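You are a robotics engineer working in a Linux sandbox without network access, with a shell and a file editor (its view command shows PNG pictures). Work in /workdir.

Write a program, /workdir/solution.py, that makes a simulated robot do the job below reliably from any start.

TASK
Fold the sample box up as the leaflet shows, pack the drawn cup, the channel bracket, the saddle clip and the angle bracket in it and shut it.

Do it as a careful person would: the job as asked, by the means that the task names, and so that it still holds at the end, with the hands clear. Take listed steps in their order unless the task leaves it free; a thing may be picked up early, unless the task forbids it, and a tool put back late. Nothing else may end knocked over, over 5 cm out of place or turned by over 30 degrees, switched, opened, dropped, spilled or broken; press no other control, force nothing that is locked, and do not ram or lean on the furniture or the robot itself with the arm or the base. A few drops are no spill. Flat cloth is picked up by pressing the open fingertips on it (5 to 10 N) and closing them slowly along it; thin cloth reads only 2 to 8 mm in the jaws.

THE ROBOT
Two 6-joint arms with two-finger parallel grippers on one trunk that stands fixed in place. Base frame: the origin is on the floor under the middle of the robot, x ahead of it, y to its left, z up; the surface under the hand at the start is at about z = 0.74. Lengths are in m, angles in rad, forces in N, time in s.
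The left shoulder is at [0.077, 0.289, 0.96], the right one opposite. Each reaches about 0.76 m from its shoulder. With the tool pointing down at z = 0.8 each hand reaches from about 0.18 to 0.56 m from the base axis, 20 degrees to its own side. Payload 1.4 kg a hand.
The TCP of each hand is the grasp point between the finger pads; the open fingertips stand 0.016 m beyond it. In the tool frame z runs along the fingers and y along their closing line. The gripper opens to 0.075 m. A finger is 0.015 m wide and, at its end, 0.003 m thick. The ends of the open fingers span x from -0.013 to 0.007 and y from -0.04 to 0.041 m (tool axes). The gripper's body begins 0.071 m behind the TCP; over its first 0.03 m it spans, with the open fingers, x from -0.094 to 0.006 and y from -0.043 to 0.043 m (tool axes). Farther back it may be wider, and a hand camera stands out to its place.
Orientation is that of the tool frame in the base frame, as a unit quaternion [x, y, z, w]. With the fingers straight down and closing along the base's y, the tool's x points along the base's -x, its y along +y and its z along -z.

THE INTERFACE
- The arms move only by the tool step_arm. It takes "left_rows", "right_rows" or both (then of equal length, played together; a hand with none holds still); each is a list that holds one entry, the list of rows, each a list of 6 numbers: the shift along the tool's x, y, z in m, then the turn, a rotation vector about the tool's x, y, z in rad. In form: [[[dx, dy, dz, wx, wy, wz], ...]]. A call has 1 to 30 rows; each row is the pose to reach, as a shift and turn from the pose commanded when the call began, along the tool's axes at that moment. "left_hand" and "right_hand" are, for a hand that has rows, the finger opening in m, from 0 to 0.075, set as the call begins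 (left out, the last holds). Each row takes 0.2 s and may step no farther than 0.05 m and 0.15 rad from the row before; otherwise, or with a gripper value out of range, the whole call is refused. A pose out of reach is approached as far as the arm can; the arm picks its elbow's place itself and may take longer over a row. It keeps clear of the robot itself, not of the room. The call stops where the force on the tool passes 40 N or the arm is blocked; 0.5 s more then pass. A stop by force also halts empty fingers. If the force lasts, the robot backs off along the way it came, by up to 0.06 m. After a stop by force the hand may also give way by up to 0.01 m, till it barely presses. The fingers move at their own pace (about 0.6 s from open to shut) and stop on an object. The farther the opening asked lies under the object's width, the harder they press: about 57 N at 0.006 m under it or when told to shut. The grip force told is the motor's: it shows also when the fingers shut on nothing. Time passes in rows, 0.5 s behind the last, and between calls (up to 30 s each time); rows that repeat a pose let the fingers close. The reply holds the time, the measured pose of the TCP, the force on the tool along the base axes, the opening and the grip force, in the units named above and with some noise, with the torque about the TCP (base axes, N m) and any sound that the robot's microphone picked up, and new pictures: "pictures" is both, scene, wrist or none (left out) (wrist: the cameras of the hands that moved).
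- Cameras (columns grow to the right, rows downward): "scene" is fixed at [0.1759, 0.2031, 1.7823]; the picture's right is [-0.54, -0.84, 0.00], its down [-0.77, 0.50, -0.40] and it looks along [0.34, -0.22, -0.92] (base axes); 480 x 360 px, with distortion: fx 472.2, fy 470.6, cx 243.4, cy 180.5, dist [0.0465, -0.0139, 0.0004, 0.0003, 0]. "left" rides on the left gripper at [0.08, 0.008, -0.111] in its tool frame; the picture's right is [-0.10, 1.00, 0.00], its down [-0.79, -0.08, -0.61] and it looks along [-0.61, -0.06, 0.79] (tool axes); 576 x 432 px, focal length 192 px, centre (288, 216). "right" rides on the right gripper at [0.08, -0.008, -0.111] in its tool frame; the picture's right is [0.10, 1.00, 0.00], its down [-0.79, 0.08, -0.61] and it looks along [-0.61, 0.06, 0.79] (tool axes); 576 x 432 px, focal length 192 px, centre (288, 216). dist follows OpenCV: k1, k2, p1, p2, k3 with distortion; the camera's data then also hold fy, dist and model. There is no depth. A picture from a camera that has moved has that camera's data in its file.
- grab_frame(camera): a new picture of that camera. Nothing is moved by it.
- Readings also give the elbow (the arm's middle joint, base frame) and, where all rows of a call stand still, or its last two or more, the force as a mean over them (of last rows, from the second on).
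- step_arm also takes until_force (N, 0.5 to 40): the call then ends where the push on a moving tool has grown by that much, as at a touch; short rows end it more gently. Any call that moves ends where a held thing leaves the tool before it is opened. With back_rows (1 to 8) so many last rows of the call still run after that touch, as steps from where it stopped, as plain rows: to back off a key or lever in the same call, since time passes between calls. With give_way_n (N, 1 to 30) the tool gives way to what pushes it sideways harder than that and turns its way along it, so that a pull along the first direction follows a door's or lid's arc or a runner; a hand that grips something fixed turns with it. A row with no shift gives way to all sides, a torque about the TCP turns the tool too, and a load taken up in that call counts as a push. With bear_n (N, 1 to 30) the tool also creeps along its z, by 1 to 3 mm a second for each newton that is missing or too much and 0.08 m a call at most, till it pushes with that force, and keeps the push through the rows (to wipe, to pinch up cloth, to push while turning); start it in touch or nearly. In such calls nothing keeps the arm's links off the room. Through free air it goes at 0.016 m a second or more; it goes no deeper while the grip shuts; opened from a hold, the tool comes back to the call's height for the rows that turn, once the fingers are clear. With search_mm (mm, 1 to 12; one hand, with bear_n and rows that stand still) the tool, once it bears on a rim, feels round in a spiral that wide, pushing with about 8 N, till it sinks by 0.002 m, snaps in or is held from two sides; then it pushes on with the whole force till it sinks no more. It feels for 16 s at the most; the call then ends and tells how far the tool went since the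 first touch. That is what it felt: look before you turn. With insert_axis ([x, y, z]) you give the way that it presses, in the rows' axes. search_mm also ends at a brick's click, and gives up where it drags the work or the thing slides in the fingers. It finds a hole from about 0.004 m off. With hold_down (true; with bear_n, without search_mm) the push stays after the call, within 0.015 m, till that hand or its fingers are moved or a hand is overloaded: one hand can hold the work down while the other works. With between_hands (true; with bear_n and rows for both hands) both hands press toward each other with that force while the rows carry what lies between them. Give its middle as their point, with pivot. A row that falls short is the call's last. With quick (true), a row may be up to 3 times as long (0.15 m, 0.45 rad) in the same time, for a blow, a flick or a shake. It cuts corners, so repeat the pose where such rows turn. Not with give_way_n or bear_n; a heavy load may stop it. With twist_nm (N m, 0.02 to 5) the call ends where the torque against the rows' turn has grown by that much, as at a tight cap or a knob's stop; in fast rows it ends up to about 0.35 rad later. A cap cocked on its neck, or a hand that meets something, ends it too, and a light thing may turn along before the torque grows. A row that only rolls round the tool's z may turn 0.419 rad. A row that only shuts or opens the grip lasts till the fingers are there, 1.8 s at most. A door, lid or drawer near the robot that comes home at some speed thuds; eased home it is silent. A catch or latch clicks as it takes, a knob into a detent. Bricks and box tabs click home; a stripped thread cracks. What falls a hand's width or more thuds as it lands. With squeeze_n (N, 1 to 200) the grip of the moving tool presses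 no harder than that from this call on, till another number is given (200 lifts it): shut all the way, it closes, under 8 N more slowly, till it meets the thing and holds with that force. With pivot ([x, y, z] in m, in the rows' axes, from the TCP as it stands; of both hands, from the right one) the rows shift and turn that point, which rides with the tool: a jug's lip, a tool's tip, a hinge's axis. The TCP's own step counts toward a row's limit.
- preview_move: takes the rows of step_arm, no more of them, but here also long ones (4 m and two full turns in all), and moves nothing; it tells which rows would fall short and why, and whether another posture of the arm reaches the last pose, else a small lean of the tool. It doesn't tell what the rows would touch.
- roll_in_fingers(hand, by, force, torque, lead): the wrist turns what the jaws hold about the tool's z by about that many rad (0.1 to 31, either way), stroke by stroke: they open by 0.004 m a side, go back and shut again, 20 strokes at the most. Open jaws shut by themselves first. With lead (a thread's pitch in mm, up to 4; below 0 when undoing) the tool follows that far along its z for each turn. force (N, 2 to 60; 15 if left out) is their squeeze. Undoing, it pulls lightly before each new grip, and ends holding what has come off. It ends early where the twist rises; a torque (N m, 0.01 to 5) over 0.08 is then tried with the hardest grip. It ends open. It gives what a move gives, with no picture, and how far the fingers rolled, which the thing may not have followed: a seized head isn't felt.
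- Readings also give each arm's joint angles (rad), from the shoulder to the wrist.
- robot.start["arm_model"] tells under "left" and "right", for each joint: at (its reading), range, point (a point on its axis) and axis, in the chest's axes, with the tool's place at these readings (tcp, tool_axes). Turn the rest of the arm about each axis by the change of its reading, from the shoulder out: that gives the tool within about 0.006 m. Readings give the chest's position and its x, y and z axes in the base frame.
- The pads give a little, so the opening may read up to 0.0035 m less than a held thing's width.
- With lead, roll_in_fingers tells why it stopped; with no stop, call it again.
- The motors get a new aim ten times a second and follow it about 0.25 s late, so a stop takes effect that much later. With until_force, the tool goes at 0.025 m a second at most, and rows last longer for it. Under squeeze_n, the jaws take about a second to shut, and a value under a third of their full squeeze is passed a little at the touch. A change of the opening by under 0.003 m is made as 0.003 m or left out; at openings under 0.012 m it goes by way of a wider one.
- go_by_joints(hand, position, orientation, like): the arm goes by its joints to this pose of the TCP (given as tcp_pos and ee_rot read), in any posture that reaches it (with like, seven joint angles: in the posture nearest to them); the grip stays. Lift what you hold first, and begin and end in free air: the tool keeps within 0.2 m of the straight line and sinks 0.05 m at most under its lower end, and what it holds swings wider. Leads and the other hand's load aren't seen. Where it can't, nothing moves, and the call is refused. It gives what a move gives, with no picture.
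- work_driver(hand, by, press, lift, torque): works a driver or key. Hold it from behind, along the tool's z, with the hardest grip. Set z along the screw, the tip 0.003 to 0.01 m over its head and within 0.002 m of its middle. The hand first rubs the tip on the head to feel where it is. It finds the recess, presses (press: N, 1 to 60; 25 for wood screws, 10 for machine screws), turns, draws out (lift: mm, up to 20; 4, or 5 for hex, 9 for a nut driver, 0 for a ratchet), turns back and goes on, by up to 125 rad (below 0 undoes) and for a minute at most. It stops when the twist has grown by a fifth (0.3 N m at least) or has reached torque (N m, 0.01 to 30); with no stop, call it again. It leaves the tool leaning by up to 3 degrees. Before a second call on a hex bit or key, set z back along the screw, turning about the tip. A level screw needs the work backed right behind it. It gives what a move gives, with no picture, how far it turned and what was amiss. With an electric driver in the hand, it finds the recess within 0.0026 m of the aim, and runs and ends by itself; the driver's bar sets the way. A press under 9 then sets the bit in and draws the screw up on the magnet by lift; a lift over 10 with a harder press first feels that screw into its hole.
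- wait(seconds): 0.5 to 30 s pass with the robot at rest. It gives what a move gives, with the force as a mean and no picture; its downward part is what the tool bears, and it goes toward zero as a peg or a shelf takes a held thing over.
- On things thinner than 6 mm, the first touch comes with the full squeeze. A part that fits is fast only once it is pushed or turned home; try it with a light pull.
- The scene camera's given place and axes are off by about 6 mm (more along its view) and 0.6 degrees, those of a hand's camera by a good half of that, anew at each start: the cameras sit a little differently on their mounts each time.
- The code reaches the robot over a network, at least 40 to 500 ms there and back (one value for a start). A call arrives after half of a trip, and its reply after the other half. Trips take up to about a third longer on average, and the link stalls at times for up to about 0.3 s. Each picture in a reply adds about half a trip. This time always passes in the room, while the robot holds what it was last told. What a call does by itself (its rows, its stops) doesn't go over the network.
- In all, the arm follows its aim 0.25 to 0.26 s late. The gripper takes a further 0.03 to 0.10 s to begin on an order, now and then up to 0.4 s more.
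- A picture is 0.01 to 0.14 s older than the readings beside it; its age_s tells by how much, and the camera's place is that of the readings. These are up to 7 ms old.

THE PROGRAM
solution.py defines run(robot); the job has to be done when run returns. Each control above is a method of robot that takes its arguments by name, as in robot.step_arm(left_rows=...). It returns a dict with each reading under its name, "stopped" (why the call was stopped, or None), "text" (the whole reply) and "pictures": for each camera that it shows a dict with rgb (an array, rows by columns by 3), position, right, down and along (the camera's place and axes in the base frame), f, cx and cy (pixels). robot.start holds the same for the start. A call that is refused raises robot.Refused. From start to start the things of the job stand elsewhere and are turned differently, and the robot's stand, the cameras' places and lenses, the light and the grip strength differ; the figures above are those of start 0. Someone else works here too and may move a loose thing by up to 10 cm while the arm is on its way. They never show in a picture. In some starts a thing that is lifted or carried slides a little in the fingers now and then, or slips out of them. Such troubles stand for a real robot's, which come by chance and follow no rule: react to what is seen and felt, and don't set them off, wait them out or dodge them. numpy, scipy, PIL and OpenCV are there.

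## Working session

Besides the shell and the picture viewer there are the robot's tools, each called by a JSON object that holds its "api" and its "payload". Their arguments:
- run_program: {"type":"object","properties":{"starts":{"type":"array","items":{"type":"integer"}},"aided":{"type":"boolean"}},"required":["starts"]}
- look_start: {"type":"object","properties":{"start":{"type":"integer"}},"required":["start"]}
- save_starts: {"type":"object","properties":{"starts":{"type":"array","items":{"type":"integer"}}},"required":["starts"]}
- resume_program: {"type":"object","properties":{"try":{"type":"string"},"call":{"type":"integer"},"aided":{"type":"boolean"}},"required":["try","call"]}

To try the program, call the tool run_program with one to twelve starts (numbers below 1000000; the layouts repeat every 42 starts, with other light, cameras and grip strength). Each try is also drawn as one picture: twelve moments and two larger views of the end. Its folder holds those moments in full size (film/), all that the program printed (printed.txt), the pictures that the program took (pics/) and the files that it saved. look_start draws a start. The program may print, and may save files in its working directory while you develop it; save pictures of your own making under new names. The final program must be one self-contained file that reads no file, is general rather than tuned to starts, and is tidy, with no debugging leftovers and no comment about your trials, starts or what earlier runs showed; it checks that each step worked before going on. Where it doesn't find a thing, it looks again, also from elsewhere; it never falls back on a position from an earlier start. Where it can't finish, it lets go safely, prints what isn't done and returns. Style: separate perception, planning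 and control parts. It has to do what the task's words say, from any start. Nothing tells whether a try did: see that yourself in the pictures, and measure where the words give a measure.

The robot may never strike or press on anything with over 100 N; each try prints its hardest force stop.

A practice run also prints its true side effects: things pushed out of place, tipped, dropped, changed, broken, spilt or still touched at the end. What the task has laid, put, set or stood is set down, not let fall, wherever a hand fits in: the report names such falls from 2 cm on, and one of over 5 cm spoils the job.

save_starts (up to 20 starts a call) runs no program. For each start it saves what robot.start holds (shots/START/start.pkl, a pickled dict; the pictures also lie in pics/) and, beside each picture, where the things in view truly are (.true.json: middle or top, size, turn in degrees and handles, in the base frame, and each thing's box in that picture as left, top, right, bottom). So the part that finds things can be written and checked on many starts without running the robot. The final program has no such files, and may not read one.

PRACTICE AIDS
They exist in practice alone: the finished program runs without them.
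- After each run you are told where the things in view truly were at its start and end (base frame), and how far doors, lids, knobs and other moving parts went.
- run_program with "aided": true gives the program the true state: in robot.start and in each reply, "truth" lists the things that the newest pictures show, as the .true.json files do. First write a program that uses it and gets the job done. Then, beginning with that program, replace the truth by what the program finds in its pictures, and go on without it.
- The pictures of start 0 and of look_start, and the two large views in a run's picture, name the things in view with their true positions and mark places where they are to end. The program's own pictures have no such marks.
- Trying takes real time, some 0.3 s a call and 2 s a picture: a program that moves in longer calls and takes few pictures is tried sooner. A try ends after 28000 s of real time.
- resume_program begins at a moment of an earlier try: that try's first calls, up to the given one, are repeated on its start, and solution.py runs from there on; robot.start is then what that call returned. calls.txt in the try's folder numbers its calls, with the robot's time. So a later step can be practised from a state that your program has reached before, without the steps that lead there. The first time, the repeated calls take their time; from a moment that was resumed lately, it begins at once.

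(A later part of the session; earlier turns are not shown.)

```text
truly, at the start (base frame, m): sample box middle [0.47, 0.028, 0.741], turned -162.0 degrees; drawn cup middle [0.328, -0.456, 0.749], turned 107.0 degrees; sample box inside top [0.471, 0.026, 0.743], turned -162.0 degrees; channel bracket middle [0.415, -0.379, 0.749], turned -172.0 degrees; saddle clip middle [0.579, 0.282, 0.749], turned -179.0 degrees; angle bracket middle [0.313, 0.25, 0.749], turned -26.0 degrees; sample box right back ear middle [0.396, -0.108, 0.741], turned to 0.0 degrees (shut 90.0, open 0.0); sample box right side middle [0.363, -0.006, 0.741], turned to 0.0 degrees (shut 90.0, open 0.0); sample box right lid wing middle [0.438, -0.205, 0.741], turned to 0.0 degrees (shut 90.0, open 0.0); sample box back wall middle [0.503, -0.074, 0.741], turned to -0.0 degrees (shut 90.0, open 0.0); sample box right front ear middle [0.331, 0.096, 0.741], turned to -0.0 degrees (shut 90.0, open 0.0); sample box lid middle [0.534, -0.171, 0.741], turned to 0.0 degrees (shut 90.0, open 0.0); sample box front wall middle [0.437, 0.13, 0.741], turned to -0.0 degrees (shut 90.0, open 0.0); sample box lid flap middle [0.564, -0.264, 0.741], turned to 0.0 degrees (shut 90.0, open 0.0); sample box wall top middle [0.429, 0.158, 0.741], turned to -0.0 degrees (shut 90.0, open 0.0); sample box left back ear middle [0.609, -0.04, 0.741], turned to 0.0 degrees (shut 90.0, open 0.0)
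truly, at the end (base frame, m): sample box middle [0.367, 0.05, 0.741], turned -179.0 degrees; drawn cup middle [0.328, -0.456, 0.749], turned 107.0 degrees; sample box inside top [0.367, 0.048, 0.743], turned -179.0 degrees; channel bracket middle [0.415, -0.379, 0.749], turned -172.0 degrees; saddle clip middle [0.439, 0.411, 0.749], turned 179.0 degrees; angle bracket middle [0.339, 0.407, 0.749], turned -26.0 degrees; sample box lid flap middle [0.373, -0.256, 0.742], turned to 0.2 degrees (shut 90.0, open 0.0); sample box wall top middle [0.365, 0.162, 0.786], turned to 39.2 degrees (shut 90.0, open 0.0); sample box right lid wing middle [0.27, -0.164, 0.742], turned to 0.3 degrees (shut 90.0, open 0.0); sample box inner wall middle [0.366, 0.139, 0.799], turned to 65.7 degrees (shut 90.0, open 0.0); sample box front wall middle [0.366, 0.147, 0.762], turned to 53.3 degrees (shut 90.0, open 0.0); sample box right front ear middle [0.304, 0.128, 0.772], turned to 88.7 degrees (shut 90.0, open 0.0); sample box lid middle [0.371, -0.159, 0.742], turned to -0.2 degrees (shut 90.0, open 0.0); sample box left front ear middle [0.425, 0.13, 0.769], turned to 88.3 degrees (shut 90.0, open 0.0); sample box left lid wing middle [0.473, -0.16, 0.742], turned to 0.3 degrees (shut 90.0, open 0.0); sample box right back ear middle [0.278, -0.058, 0.767], turned to -0.8 degrees (shut 90.0, open 0.0)
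truly, parts that move: sample box right back ear turns from 90 (shut) to 0 (open) degrees: 0 at the start, -7.7 to 0.3 on the way, -0.8 at the end; sample box right side turns from 90 (shut) to 0 (open) degrees: 0 at the start, 0 to 138 on the way, 80.3 at the end; sample box right lid wing turns from 90 (shut) to 0 (open) degrees: 0 at the start, 0 to 0.5 on the way, 0.3 at the end; sample box back wall turns from 90 (shut) to 0 (open) degrees: -0 at the start, -0.7 to 0.6 on the way, 0.1 at the end; sample box right front ear turns from 90 (shut) to 0 (open) degrees: -0 at the start, -7.7 to 151.7 on the way, 88.7 at the end; sample box lid turns from 90 (shut) to 0 (open) degrees: 0 at the start, -0.5 to 0.1 on the way, -0.2 at the end; sample box front wall turns from 90 (shut) to 0 (open) degrees: -0 at the start, -0.2 to 93.6 on the way, 53.3 at the end; sample box lid flap turns from 90 (shut) to 0 (open) degrees: 0 at the start, 0 to 0.3 on the way, 0.2 at the end
Trying to roll and lock the front wall: stopped in row 10 (left hand): the force on the tool passed its limit at 40 N (the readings are from after the stop); the commanded pose is now the measured one
Trying to roll and lock the front wall: the inner wall does not go down
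Trying to roll and lock the front wall: the inner wall does not go down

start 24: the program ran to its end; ended at 1194 s after 641 calls; force stops 0; side effects: sample box right dust is still touched; sample box right back ear is still touched; picture: runs/066_start24/film.png
truly, at the start (base frame, m): sample box middle [0.472, -0.077, 0.741], turned -18.0 degrees; drawn cup middle [0.428, -0.442, 0.749], turned -33.0 degrees; sample box inside top [0.472, -0.075, 0.743], turned -18.0 degrees; channel bracket middle [0.628, -0.35, 0.749], turned 3.0 degrees; saddle clip middle [0.452, 0.358, 0.749], turned -109.0 degrees; angle bracket middle [0.552, 0.378, 0.749], turned 41.0 degrees; sample box inner wall middle [0.42, -0.233, 0.741], turned to -0.0 degrees (shut 90.0, open 0.0); sample box wall top middle [0.429, -0.206, 0.741], turned to -0.0 degrees (shut 90.0, open 0.0); sample box left back ear middle [0.399, 0.06, 0.741], turned to 0.0 degrees (shut 90.0, open 0.0); sample box left front ear middle [0.332, -0.144, 0.741], turned to -0.0 degrees (shut 90.0, open 0.0); sample box front wall middle [0.438, -0.179, 0.741], turned to -0.0 degrees (shut 90.0, open 0.0); sample box left side middle [0.365, -0.042, 0.741], turned to -0.0 degrees (shut 90.0, open 0.0); sample box left lid wing middle [0.442, 0.157, 0.741], turned to 0.0 degrees (shut 90.0, open 0.0); sample box right front ear middle [0.544, -0.214, 0.741], turned to -0.0 degrees (shut 90.0, open 0.0); sample box back wall middle [0.505, 0.025, 0.741], turned to -0.0 degrees (shut 90.0, open 0.0); sample box lid middle [0.537, 0.122, 0.741], turned to 0.0 degrees (shut 90.0, open 0.0)
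truly, at the end (base frame, m): sample box middle [0.161, -0.183, 0.137], turned 174.0 degrees; drawn cup middle [0.428, -0.442, 0.749], turned -33.0 degrees; channel bracket middle [0.407, -0.536, 0.749], turned 3.0 degrees; saddle clip middle [0.452, 0.358, 0.749], turned -109.0 degrees; angle bracket middle [0.425, 0.458, 0.749], turned 42.0 degrees
truly, parts that move: sample box inner wall turns from 90 (shut) to 0 (open) degrees: -0 at the start, -0.8 to 110.7 on the way, 86.5 at the end; sample box wall top turns from 90 (shut) to 0 (open) degrees: -0 at the start, -0.2 to 98.1 on the way, 92.6 at the end; sample box left back ear turns from 90 (shut) to 0 (open) degrees: 0 at the start, -11.8 to 161.8 on the way, 94.5 at the end; sample box left front ear turns from 90 (shut) to 0 (open) degrees: -0 at the start, -11.8 to 152.4 on the way, 89.6 at the end; sample box front wall turns from 90 (shut) to 0 (open) degrees: -0 at the start, -0.3 to 90.7 on the way, 89.5 at the end; sample box left side turns from 90 (shut) to 0 (open) degrees: -0 at the start, -0 to 140.3 on the way, 89.7 at the end; sample box left lid wing turns from 90 (shut) to 0 (open) degrees: 0 at the start, 0 to 0.3 on the way, 0.2 at the end; sample box right front ear turns from 90 (shut) to 0 (open) degrees: -0 at the start, -76.5 to 151.3 on the way, 89.6 at the end
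Trying to fold up the sides: stopped in row 7 (right hand): the arm was blocked; the commanded pose is now the measured one
Trying to fold the wings and the flap: the finger slips off the edge of the card
Trying to fold the wings and the flap: the box does not look as it should
Trying to fold the wings and the flap: the box does not look as it should

start 25: the program ran to its end; ended at 2184 s after 1542 calls; force stops 0; side effects: none; picture: runs/066_start25/film.png
truly, at the start (base frame, m): sample box middle [0.417, 0.132, 0.741], turned 14.0 degrees; drawn cup middle [0.6, -0.189, 0.749], turned 7.0 degrees; sample box inside top [0.417, 0.133, 0.743], turned 14.0 degrees; channel bracket middle [0.495, -0.156, 0.749], turned 67.0 degrees; saddle clip middle [0.565, 0.477, 0.749], turned -52.0 degrees; angle bracket middle [0.42, 0.569, 0.749], turned 65.0 degrees; sample box left lid wing middle [0.266, 0.312, 0.741], turned to 0.0 degrees (shut 90.0, open 0.0); sample box left back ear middle [0.282, 0.207, 0.741], turned to 0.0 degrees (shut 90.0, open 0.0); sample box lid middle [0.365, 0.335, 0.741], turned to -0.0 degrees (shut 90.0, open 0.0); sample box back wall middle [0.391, 0.236, 0.741], turned to -0.0 degrees (shut 90.0, open 0.0); sample box left side middle [0.309, 0.104, 0.741], turned to -0.0 degrees (shut 90.0, open 0.0); sample box lid flap middle [0.341, 0.429, 0.741], turned to 0.0 degrees (shut 90.0, open 0.0); sample box right lid wing middle [0.463, 0.363, 0.741], turned to 0.0 degrees (shut 90.0, open 0.0); sample box right back ear middle [0.499, 0.263, 0.741], turned to 0.0 degrees (shut 90.0, open 0.0); sample box right side middle [0.526, 0.16, 0.741], turned to -0.0 degrees (shut 90.0, open 0.0); sample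 box left front ear middle [0.335, 0.0, 0.741], turned to -0.0 degrees (shut 90.0, open 0.0)
truly, at the end (base frame, m): sample box middle [0.378, -0.134, 0.742], turned 1.0 degrees; drawn cup middle [0.352, -0.41, 0.749], turned 6.0 degrees; sample box inside top [0.378, -0.133, 0.743], turned 1.0 degrees; channel bracket middle [0.456, -0.39, 0.749], turned 68.0 degrees; saddle clip middle [0.335, 0.54, 0.749], turned -52.0 degrees; angle bracket middle [0.42, 0.569, 0.749], turned 65.0 degrees; sample box inner wall middle [0.38, -0.259, 0.785], turned to 50.9 degrees (shut 90.0, open 0.0); sample box wall top middle [0.38, -0.267, 0.759], turned to 44.2 degrees (shut 90.0, open 0.0); sample box left front ear middle [0.318, -0.217, 0.771], turned to 83.2 degrees (shut 90.0, open 0.0); sample box front wall middle [0.38, -0.241, 0.749], turned to 16.0 degrees (shut 90.0, open 0.0); sample box right front ear middle [0.439, -0.213, 0.769], turned to 86.7 degrees (shut 90.0, open 0.0); sample box left side middle [0.288, -0.136, 0.767], turned to 81.6 degrees (shut 90.0, open 0.0); sample box lid flap middle [0.374, 0.16, 0.761], turned to 65.5 degrees (shut 90.0, open 0.0); sample box right side middle [0.467, -0.133, 0.767], turned to 85.6 degrees (shut 90.0, open 0.0); sample box left lid wing middle [0.296, 0.077, 0.761], turned to 98.5 degrees (shut 90.0, open 0.0); sample box left back ear middle [0.315, -0.059, 0.771], turned to 92.8 degrees (shut 90.0, open 0.0)
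truly, parts that move: sample box left lid wing turns from 90 (shut) to 0 (open) degrees: 0 at the start, 0 to 168.4 on the way, 98.5 at the end; sample box left back ear turns from 90 (shut) to 0 (open) degrees: 0 at the start, -11.4 to 160.2 on the way, 92.8 at the end; sample box lid turns from 90 (shut) to 0 (open) degrees: -0 at the start, -0.5 to 0.2 on the way, 0 at the end; sample box back wall turns from 90 (shut) to 0 (open) degrees: -0 at the start, -1.5 to 0.4 on the way, -0 at the end; sample box left side turns from 90 (shut) to 0 (open) degrees: -0 at the start, -0 to 140.2 on the way, 81.6 at the end; sample box lid flap turns from 90 (shut) to 0 (open) degrees: 0 at the start, 0 to 114.1 on the way, 65.5 at the end; sample box right lid wing turns from 90 (shut) to 0 (open) degrees: 0 at the start, 0 to 172 on the way, 101.3 at the end; sample box right back ear turns from 90 (shut) to 0 (open) degrees: 0 at the start, -24.1 to 149.3 on the way, 86.4 at the end
Trying to fold the wings and the flap: the box does not come to its place
Trying to raise the back wall: the box does not come to its place
Trying to raise the back wall: the box does not come to its place
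Trying to raise the back wall: the box does not come to its place
```

```bash
cd /workdir; ls; ls runs | tail -20; wc -l src/*.py
```

```text
dev
mk.sh
pics
runs
shots
solution.py
src
start0
tmp
064_start21
064_start23
064_start26
064_start31
064_start4
064_start41
064_start7
065_start31
066_start10
066_start12
066_start14
066_start15
066_start17
066_start19
066_start20
066_start22
066_start24
066_start25
066_start27
066_start37
    67 src/s0_head.py
   116 src/s1_arm.py
   157 src/s2_box.py
    73 src/s2b_parts.py
   123 src/s3_view.py
   172 src/s4_boxfit.py
   149 src/s5_partfind.py
    37 src/s6_eyes.py
   195 src/s7_control.py
   251 src/s8_plan.py
   414 src/s9a_moves.py
   522 src/s9b_job.py
  2276 total
```

```bash
cd /workdir; cat src/s9b_job.py
```

```text
# ======================================================================================== the job

# Where a closed hand holds the box down: place, the fingers' way, the camera's side and the force, all in the box's axes.
HOLDS = {'base': ((-13, 40, 3), (0.1, -0.85, -1), (-1, 0, 0), (0, 0, -28)),
         'back of the base': ((-11, 69, 3), (0.28, -0.8, -1), (-1, -0.15, 0), (0, 0, -28)),
         'lid': ((-13, 150, 3), (0.27, 0.92, -1), (-1, -0.13, 0), (0, 0, -25)),
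         'lid further out': ((-13, 166, 3), (0.27, 0.85, -1), (-1, -0.13, 0), (0, 0, -25)),
         'rim': ((-5, -61, 55), (0.3, 2.2, -1), (-1, 0, 0), (0, 0, -20)),
         'rim further out': ((35, -61, 55), (0.3, 2.2, -1), (-1, 0, 0), (0, 3, -18))}
FRONT_FOLDS = {('front',): np.r_[0:70:3, 78, 84, 90], ('rim', 'inner'): np.r_[0:70:3.7, 80, 90]}
LID_FOLDS = {('back',): np.arange(0, 97, 6), ('lid',): np.arange(-6, 97, 6)}


class Job:
    """The steps. Each first looks how things stand, does what is left to do, and ends only when it has seen the result."""

    def __init__(self, robot):
        self.calibration = Calibration()
        self.rig = Rig(robot, self.calibration)
        self.eyes, self.room, self.arms = Eyes(self.rig), Room(), list(self.rig.arms.values())
        self.holds, self.standing = {}, set()

    def steps(self):
        return [('find the blank and the parts', self.survey), ('make room', self.make_room),
                ('fold up the sides', self.fold_sides), ('turn in the front ears', self.fold_front_ears),
                ('roll and lock the front wall', self.fold_front), ('turn in the back ears', self.fold_back_ears),
                ('fold the wings and the flap', self.fold_lid_edges), ('raise the back wall', self.raise_back),
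                ('pack the parts', self.pack), ('shut the lid', self.shut)]

    def work(self):
        steps = self.steps()
        while steps and self.attempt(*steps[0]):
            steps.pop(0)
        self.let_go()
        print('Not done: ' + ', '.join(title for title, _ in steps) + '.' if steps else 'The box is folded, packed and shut.')

    def attempt(self, title, step):
        for _ in range(5):
            try:
                step()
                return True
            except (Trouble, self.rig.robot.Refused) as trouble:
                print(f'Trying to {title}: {trouble}')
                self.let_go()
        return False

    @property
    def box(self):
        return self.room.box

    @property
    def lid_arm(self):
        return self.rig.arms['left' if self.box.mirror > 0 else 'right']

    @property
    def front_arm(self):
        return self.lid_arm.other

    # ---- moving about

    def travel(self, arm, p, R, gap=None, point=TIP, load=None):
        if self.holds.pop(arm.hand, None):
            arm.rise(0.02)
        arm.use_point(point)
        arm.wobble = np.zeros(6)
        arm.move(*route(arm, p, R, self.room, arm.opening if gap is None else max(arm.opening, gap), load), gap=gap)
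        arm.anchor()

    def rest(self, *arms):
        for arm in sorted(arms, key=lambda arm: -SIDE[arm.hand] * arm.goal[0][1]):
            p, R = rest_pose(arm.hand)
            if np.linalg.norm(arm.goal[0] - p) > 0.001:
                self.travel(arm, p, R)

    def let_go(self):
        """Opens the fingers a little, backs both hands off the work and takes them aside."""
        self.holds.clear()
        for _ in range(3):
            try:
                for arm in sorted(self.arms, key=lambda arm: -arm.goal[0][2]):
                    arm.use_point(TIP)
                    p, R = arm.pose()
                    arm.move((p, R), gap=min(FULL_GAP, arm.opening + 0.01), squeeze_n=200, hold=2)
                    arm.move((p + np.clip(TABLE + 0.2 - p[2], 0, 0.07) * unit(UP - R[:, 2]), R), step=0.015)
                self.rest(*self.arms)
                return
            except (Stopped, self.rig.robot.Refused):
                continue

    def hold(self, arm, name):
        """Holds the box down with this arm, having taken the other one aside."""
        place, z, x, force = HOLDS[name]
        if self.holds.get(arm.hand) == name:
            return
        self.rest(arm.other)
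        self.approach(arm, lambda box: (box.at(*place) + 0.04 * UP, box.tool(z, x)), gap=0.0)
        arm.move(gap=0.0, squeeze_n=200)
        press(arm, self.box.at(*place), self.box.tool(z, x), self.box.way(*force))
        self.holds[arm.hand] = name

    # ---- looking at the box

    def look(self, arm, *searches):
        """Updates the box, and the arm's place against it, from that arm's camera; searches for it if it has been moved.

        Gives the share of the outline that was seen where it was expected.
        """
        views = [self.eyes.view(arm.hand)]
        box = track_box(views, self.box, self.calibration, searches)
        quality, amount = box_quality(views, box)
        if quality < 0.6 or amount < 25:
            views += [self.eyes.view(camera) for camera in ('scene', arm.other.hand) if camera not in self.holds]
            moved = search_box(views, box, 0.14, box.yaw + rad(np.arange(-45, 46, 3)))
            box = max((track_box(views, guess, self.calibration, searches) for guess in (self.box, moved)), key=lambda guess: box_score(views, guess))
            box = track_box(views, box, self.calibration, searches)
            if max(box_quality(seen, box)[0] for seen in (views, views[:1])) < 0.45:
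                raise Trouble('the box does not look as it should')
        sought = {name: box.folds[name] for ranges in searches for names in ranges for name in names}
        self.room.move_box(self.box.changed(box.middle, box.yaw, sought))
        arm.wobble = views[0].wobble
        return quality

    def approach(self, arm, pose_for, *searches, gap=None, point=TIP):
        """Goes to a pose that depends on the box and looks from there; follows if the box is elsewhere."""
        for _ in range(3):
            before = self.box
            self.travel(arm, *pose_for(before), gap, point)
            self.look(arm, *searches)
            if np.linalg.norm(self.box.middle - before.middle) < 0.015:
                return
            if self.holds:
                raise Trouble('the box has slipped')
        raise Trouble('the box does not stay in its place')

    def survey(self):
        """Finds the blank, calibrates arms and cameras on it, and maps the table and the parts."""
        self.rest(*self.arms)
        self.calibration.values[:] = 0
        views = [self.eyes.view(camera) for camera in ('scene', *SIDE)]
        box = search_box(views, Box((0.42, 0), 0, 1), 0.3, rad(np.arange(-180, 180, 5)))
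        if np.cos(box.yaw) < 0:
            box = Box(box.middle, wrap(box.yaw + np.pi), -1)
        kept = []
        for arm in self.arms:
            for p, R in survey_poses(arm.hand, box):
                if arm.slack(p, R) > -0.1:
                    self.travel(arm, p, R)
                    views.append(self.eyes.view(arm.hand))
                    if register(views[-1], box, self.calibration):
                        kept.append(views[-1])
                        box = fit_box(kept, box, self.calibration, (3, 3), shift=0.03, wobble=0.002, calibrate=True)
            self.rest(arm)
        views.append(self.eyes.view('scene'))
        kept += [view for view in (views[0], views[-1]) if register(view, box, self.calibration)]
        if min(sum(view.camera == hand for view in kept) for hand in SIDE) < 5:
            raise Trouble('the blank is not seen well enough')
        box = fit_box(kept, box, self.calibration, (3, 3, 3), shift=0.03, wobble=0.002, calibrate=True)
        if max(abs(view.wobble).max() for view in kept) > 0.012:
            raise Trouble('the blank has moved while it was measured')
        for view in views:
            self.calibration.place(view)
        table = Table(views, box)
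        self.room.table, self.room.box = table, box
        self.room.parts = share_out(fit_parts(views, table, SHAPES, likely_places(views, table)), {}, 0.4)

    def bring_box(self, work):
        """Takes the box to the station for a stage of the work, unless it is there: by a wall if one stands."""
        arm = self.front_arm
        for _ in range(10):
            goal = station(self.box, self.room.table, work)
            if np.linalg.norm(goal.middle - self.box.middle) < 0.009 and abs(self.box.yaw) < rad(3) and not snag(self.box, self.room.table, work):
                return
            wall = next((name for name in ('front', 'far side') if name in self.standing), None)
            if wall:
                self.rest(arm.other)
                self.approach(arm, lambda box: wall_pose(box, wall, 60), gap=0.035)
                slide(arm, self.box, wall, goal)
                self.room.move_box(self.box.towards(goal, 1))
            else:
                strokes, after = plan_drag(arm, self.lid_arm, self.room, goal)
                for dragger, (start, _, R) in strokes.items():
                    self.travel(dragger, start + 0.03 * UP, R, 0.0)
                drag(self.rig, strokes)
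                self.room.move_box(after)
            self.look(arm)
        raise Trouble('the box does not come to its place')

    # ---- parts

    def note_parts(self, views, near=None):
        """Updates the parts that any of the views shows, near a place or anywhere. Gives their names."""
        known, table, fits = self.room.parts, self.room.table, []
        names = [name for name in SHAPES if near is None or name not in known or np.linalg.norm(known[name].middle - near) < 0.2]
        expected = [] if near is None else [known[name].middle for name in names if name in known]
        for view in views:
            places = likely_places([view], table, near, 0.13)[:6] + expected
            fits += fit_parts([view], table, names, [self.room.on_floor(place) for place in places])
        found = share_out(fits, known, 0.45)
        known.update(found)
        return set(found)

    def search_parts(self):
        """Looks over the whole table for parts."""
        views = []
        for arm in self.arms:
            self.rest(arm.other)
            for x, y in ((0.21, 0.45), (0.45, 0.55), (0.62, 0.4), (0.6, 0.15), (0.23, 0.15)):
                for p, R in viewpoints(arm.hand, np.array([x, y * SIDE[arm.hand], TABLE]))[:1]:
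                    self.travel(arm, p, R)
                    views.append(self.eyes.view(arm.hand))
        self.rest(*self.arms)
        self.note_parts(views + [self.eyes.view('scene')])

    def locate(self, name):
        """Makes sure where a part is by a close look; searches the table if it is not about where it was."""
        for _ in range(3):
            if name in self.room.parts:
                place = self.room.parts[name].middle
                arm = min(self.arms, key=lambda arm: np.linalg.norm(place - shoulder(arm.hand)))
                self.rest(arm.other)
                for p, R in viewpoints(arm.hand, place):
                    self.travel(arm, p, R)
                    if name in self.note_parts([self.eyes.view(arm.hand)], place):
                        return
                del self.room.parts[name]
            self.search_parts()
        raise Trouble(f'the {name} is not to be found')

    def work_area(self):
        return swept_area(self.box, [station(self.box, self.room.table, work) for work in STATIONS])

    def park_places(self, name):
        area = self.work_area()
        return lambda arm: parking_places(arm, self.room.parts[name], self.room, area)

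    def reach_for(self, name, places_for):
        """Takes a hand over a part and makes sure from there where it lies. Gives the grip and the part's target, or None if there is none."""
        seen = hidden = False
        for _ in range(7):
            part = self.room.parts[name]
            plan = plan_carry(part, self.arms, self.room, places_for)
            if plan is None:
                return None
            arm, (p, R) = plan[0].arm, plan[0].pose(plan[0].part, 0.035)
            if seen and np.linalg.norm(arm.goal[0] - p) < 0.02 and np.linalg.norm(turn_between(arm.goal[1], R)) < 0.35:
                return plan
            self.rest(arm.other)
            self.travel(arm, p, R, plan[0].gap)
            if hidden:
                return plan
            seen = name in self.note_parts([self.eyes.view(arm.hand)], part.middle)
            if not seen:
                self.locate(name)
            hidden = np.linalg.norm(self.room.parts[name].middle - part.middle) < (0.004 if seen else 0.012)
        raise Trouble(f'the {name} does not stay in its place')

    def over_box(self, grip, target):
        """Takes a held part over its target in the box and looks at the box from there. Gives the target as it is then."""
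        before = self.box
        self.travel(grip.arm, *grip.pose(target, 0.07), load=grip.load())
        self.look(grip.arm)
        if np.linalg.norm(self.box.middle - before.middle) > 0.025 or abs(self.box.yaw - before.yaw) > 0.2:
            raise Trouble('the box has been moved')
        return target.moved(before, self.box)

    def deliver(self, grip, target):
        self.travel(grip.arm, *grip.pose(target, 0.02), load=grip.load())
        set_down(grip, target)
        self.room.parts[target.name] = target

    def carry(self, name, places_for):
        """Takes a part to one of some places. Tells whether there was a way; the room then has the part where it was last seen."""
        plan = self.reach_for(name, places_for)
        if plan is None:
            return False
        grip, target = plan
        arm = grip.arm
        del self.room.parts[name]
        try:
            if take(grip):
                self.deliver(grip, self.over_box(grip, target) if self.box.holds(target) else target)
            else:
                self.room.parts[name] = grip.part
        except Trouble as trouble:
            self.room.parts[name] = Part(name, self.room.on_floor(arm.pose()[0]), 0, match=0)
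            if 'left the tool' not in str(trouble) and arm.opening < grip.width + 0.005:
                del self.room.parts[name]
                self.deliver(grip, grip.part)
            raise
        place = self.room.parts[name]
        self.travel(arm, *grip.pose(place, 0.07))
        if name not in self.note_parts([self.eyes.view(arm.hand)], place.middle):
            self.locate(name)
        return True

    def in_the_way(self, part):
        """Whether a part lies where the box has to go, or too far off to be taken from above."""
        return from_shoulder(part.middle) > 0.48 or np.linalg.norm(self.work_area() - part.middle[:2], axis=1).min() < 0.052

    def confirm_parts(self, least):
        """Takes a close look at each part that has not been seen so well."""
        for name in SHAPES:
            if name not in self.room.parts or self.room.parts[name].match < least:
                self.locate(name)

    def make_room(self):
        self.confirm_parts(0.55)
        for _ in range(12):
            waiting = sorted(filter(self.in_the_way, self.room.parts.values()), key=lambda part: part.middle[0])
            if not waiting:
                return
            if not any(self.carry(part.name, self.park_places(part.name)) for part in waiting):
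                break
        raise Trouble('a part cannot be moved aside')

    def pack(self):
        self.rest(*self.arms)
        self.confirm_parts(0.45)
        for _ in range(14):
            name = next((name for name in SHAPES if not well_packed(self.box, self.room.parts[name])), None)
            if name is None:
                return
            if not (self.carry(name, lambda arm: packing_places(arm, self.room.parts[name], self.room)) or self.carry(name, self.park_places(name))):
                raise Trouble(f'there is no grip on the {name}')
        raise Trouble('the parts do not get into the box')

    # ---- folds

    def expect(self, folds):
        self.room.box = self.box.changed(folds=folds)

    def look_at_panel(self, arm, name):
        """Gives the fold of a side, a wing or the flap. A low one shows best from within, a standing one from above."""
        for _ in range(2):
            low = self.box.folds[name] < 40
            ears = [{(panel.name,): np.arange(-60, 100, 4)} for panel in PANELS if panel.parent == name and not low]
            self.approach(arm, lambda box: (Crease(box, name).at(-30 if low else 20, 0, 75), Crease(box, name).tool(0)),
                          {(name,): np.arange(0, 60 if low else 125, 4)}, *ears, gap=0.06)
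            if low == (self.box.folds[name] < 40):
                break
        return self.box.folds[name]

    def start_panel(self, arm, name, behind):
        if self.box.folds[name] < 40 and self.look_at_panel(arm, name) < 8:
            self.expect({name: 12})
            loosen(arm, Crease(self.box, name), (16, 24), behind)

    def fold_up(self, arm, name, enough, top):
        """Pushes a started panel over until it stays at about the given fold at least."""
        for pushes in range(4):
            angle = self.look_at_panel(arm, name)
            if angle >= enough - 2 * max(pushes - 1, 0):
                self.standing.add(name)
                return
            if pushes and angle < 8:
                break
            top = min(top + (angle > 50) * (3 + enough - angle), 170)
            self.expect({name: enough + 5})
            push_over(arm, Crease(self.box, name), max(angle, 12), top)
        raise Trouble(f'the {name} does not stay up')

    def fold_sides(self):
        for name, work, top in (('far side', 'far side', 151), ('near side', 'walls', 145)):
            if name not in self.standing:
                self.bring_box(work)
                self.hold(self.lid_arm, 'back of the base')
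                self.start_panel(self.front_arm, name, 16)
                self.fold_up(self.front_arm, name, 81, top)

    def fold_ear(self, arm, name, enough, top):
        """Turns an ear in until it stays square: one that sticks out would jam the wall that comes up behind it."""
        side = name.split()[0] + ' side'
        for turns in range(4):
            self.approach(arm, lambda box: ear_pose(box, name, 45, height=51, turn=ear_range(arm, box.changed(folds={name: 0}), name, top)[0] + 30),
                          {(side,): np.arange(66, 110, 4)}, {(name,): np.arange(-60, 125, 3)}, gap=0.04)
            box = self.box
            if box.folds[name] >= enough - 2 * max(turns - 1, 0):
                return
            top = min(top + (box.folds[name] > 70) * (3 + enough - box.folds[name]), 166)
            self.expect({name: enough + 3})
            turn_ear(arm, box, name, top)
        raise Trouble(f'the {name} does not stay in')

    def fold_front_ears(self):
        self.bring_box('walls')
        self.hold(self.lid_arm, 'back of the base')
        for end in ENDS:
            self.fold_ear(self.front_arm, end + ' front ear', 84, 152)

    def fold_front(self):
        """Rolls the front wall over the ears until both of its tabs have clicked into the base."""
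        arm, pressed = self.front_arm, 0
        square = {name: 90 for name in ('near side', 'far side', 'near front ear', 'far front ear')}
        locked = {**square, 'front': 90, 'rim': 85, 'inner': 95}
        self.bring_box('walls')
        self.hold(self.lid_arm, 'base')
        for _ in range(9):
            clicked = self.rig.clicks > 1
            self.expect(locked if clicked else {})
            self.approach(arm, lambda box: (box.at(-8, -135 + 0.5 * box.folds['front'], 75 + 0.4 * box.folds['front']), Crease(box, 'front').tool(0)),
                          *[] if clicked else [FRONT_FOLDS])
            box = self.box
            wall, bend = box.folds['front'], box.folds['rim'] + box.folds['inner']
            if wall > 78 and bend > 150:
                self.expect(locked)
                if clicked or pressed > 1:
                    self.standing.add('front')
                    return
                press_rim(arm, box)
                pressed += 1
            elif wall > 35 and bend > 35:
                self.expect(locked)
                roll_over(arm, box)
            elif wall + bend > 22 and wall > 7:
                self.expect({'front': 52, 'rim': 30, 'inner': 20})
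                FrontLift(arm, box, 0.032).crease_rim()
            else:
                if 2 * wall + bend < 10:
                    loosen(arm, Crease(box, 'inner'), (22, 31), 18)
                    box = box.changed(folds={'front': 0, 'rim': 3, 'inner': 9})
                self.expect({'front': 15, 'rim': 8, 'inner': 12})
                FrontLift(arm, box, 0.014).begin()
        raise Trouble('the front wall does not lock')

    def fold_back_ears(self):
        self.bring_box('back ears')
        self.hold(self.front_arm, 'rim')
        for end in ENDS:
            self.fold_ear(self.lid_arm, end + ' back ear', 88, 160)

    def fold_lid_edges(self):
        self.bring_box('lid')
        self.rest(self.front_arm)
        for name in ('far wing', 'flap', 'near wing'):
            self.start_panel(self.lid_arm, name, 18)
        for name, holder, enough, top in (('near wing', 'lid', 93, 164), ('far wing', 'lid', 93, 164), ('flap', 'lid further out', 58, 113)):
            if name not in self.standing:
                self.hold(self.front_arm, holder)
                self.fold_up(self.lid_arm, name, enough, top)

    def look_at_lid(self):
        self.approach(self.lid_arm, lambda box: wing_pose(box, min(lid_slope(box), 70), back=85), LID_FOLDS, gap=0.035)

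    def lift_lid(self):
        """Swings up a lid that lies too low for a finger to get behind it. The box would tip unless held by its front wall."""
        arm, holder = self.lid_arm, self.front_arm
        self.rest(arm)
        self.approach(holder, lambda box: wall_pose(box, 'front', 60, along=30), gap=0.035)
        pinch_wall(holder, self.box, 'front', 50, along=30)
        holder.move((*holder.goal[:2], -14 * UP))
        self.holds[holder.hand] = 'front wall'
        for lifts in itertools.count():
            self.look_at_lid()
            if is_raised(self.box):
                break
            if lifts == 3:
                self.expect({end + ' back ear': 80 for end in ENDS})
                raise Trouble('the lid does not come up')
            lift_by_wing(arm, self.box)
            self.expect({'back': 25, 'lid': 0})
        release_wall(holder)
        self.holds.clear()

    def sweep_lid(self, last):
        """Raises the lid until it leans in by the last angle, and leaves the hand bearing on it."""
        arm = self.lid_arm
        if not is_raised(self.box):
            self.lift_lid()
        self.hold(self.front_arm, 'rim further out')
        self.look_at_lid()
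        if not is_raised(self.box):
            raise Trouble('the lid has sunk back')
        p, R = sweep_pose(self.box, *sweep_folds(self.box, last)[0])
        self.travel(arm, p + self.box.way(0, 0.018, 0.06), R, 0.07, Crease(self.box, 'back').fingertip(0.07, outer=True))
        sweep(arm, self.box, last)

    def raise_back(self):
        if min(self.box.folds[end + ' back ear'] for end in ENDS) < 82:
            self.fold_back_ears()
        self.bring_box('shut')
        self.sweep_lid(20)
        self.rig.wait(6)
        ease_back(self.lid_arm, self.box, 20)
        self.expect({'back': 43, 'lid': 7})
        self.rest(self.lid_arm)
        self.approach(self.front_arm, lambda box: wall_pose(box, 'front', 60), LID_FOLDS)
        if self.box.folds['back'] < 20:
            raise Trouble('the back wall does not stay raised')

    def shut(self):
        arm, backing = self.front_arm, self.lid_arm
        if lid_slope(self.box) < 75:
            self.bring_box('shut')
        else:
            self.look_at_lid()
            if self.box.is_shut:
                return
        self.sweep_lid(46)
        self.expect({'back': 88, 'lid': 46})
        if self.look(backing, {('back',): np.arange(76, 95, 3), ('lid',): np.arange(30, 66, 3)}) < 0.7:
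            self.look(backing, LID_FOLDS)
        if self.box.folds['back'] < 70:
            raise Trouble('the back wall has not come up')
        straddle(backing, self.box)
        self.expect({'back': 90, 'lid': 60})
        point = Crease(self.box, 'back').fingertip(0.06, outer=True)
        self.holds.clear()
        p, R, _ = arm.goal
        arm.move((p, R), (p + self.box.way(0, -0.005, 0.008), R), (p + self.box.way(0, -0.08, 0.03), R), step=0.015)
        self.approach(arm, lambda box: tuck_pose(box, 52, 138, 0, height=45)[:2], {('lid',): np.arange(36, 76, 3)}, gap=0.06, point=point)
        tuck_in(arm, backing, self.box)
        self.expect({'back': 90, 'lid': 90, 'flap': 88, 'near wing': 92, 'far wing': 92})
        self.rest(backing)
        self.rig.wait(10)
        if self.look(arm) < 0.88:
            self.look(arm, LID_FOLDS, {('flap',): np.arange(-20, 100, 6)})
        if not self.box.is_shut:
            raise Trouble('the lid has not stayed shut')


def run(robot):
    Job(robot).work()
```

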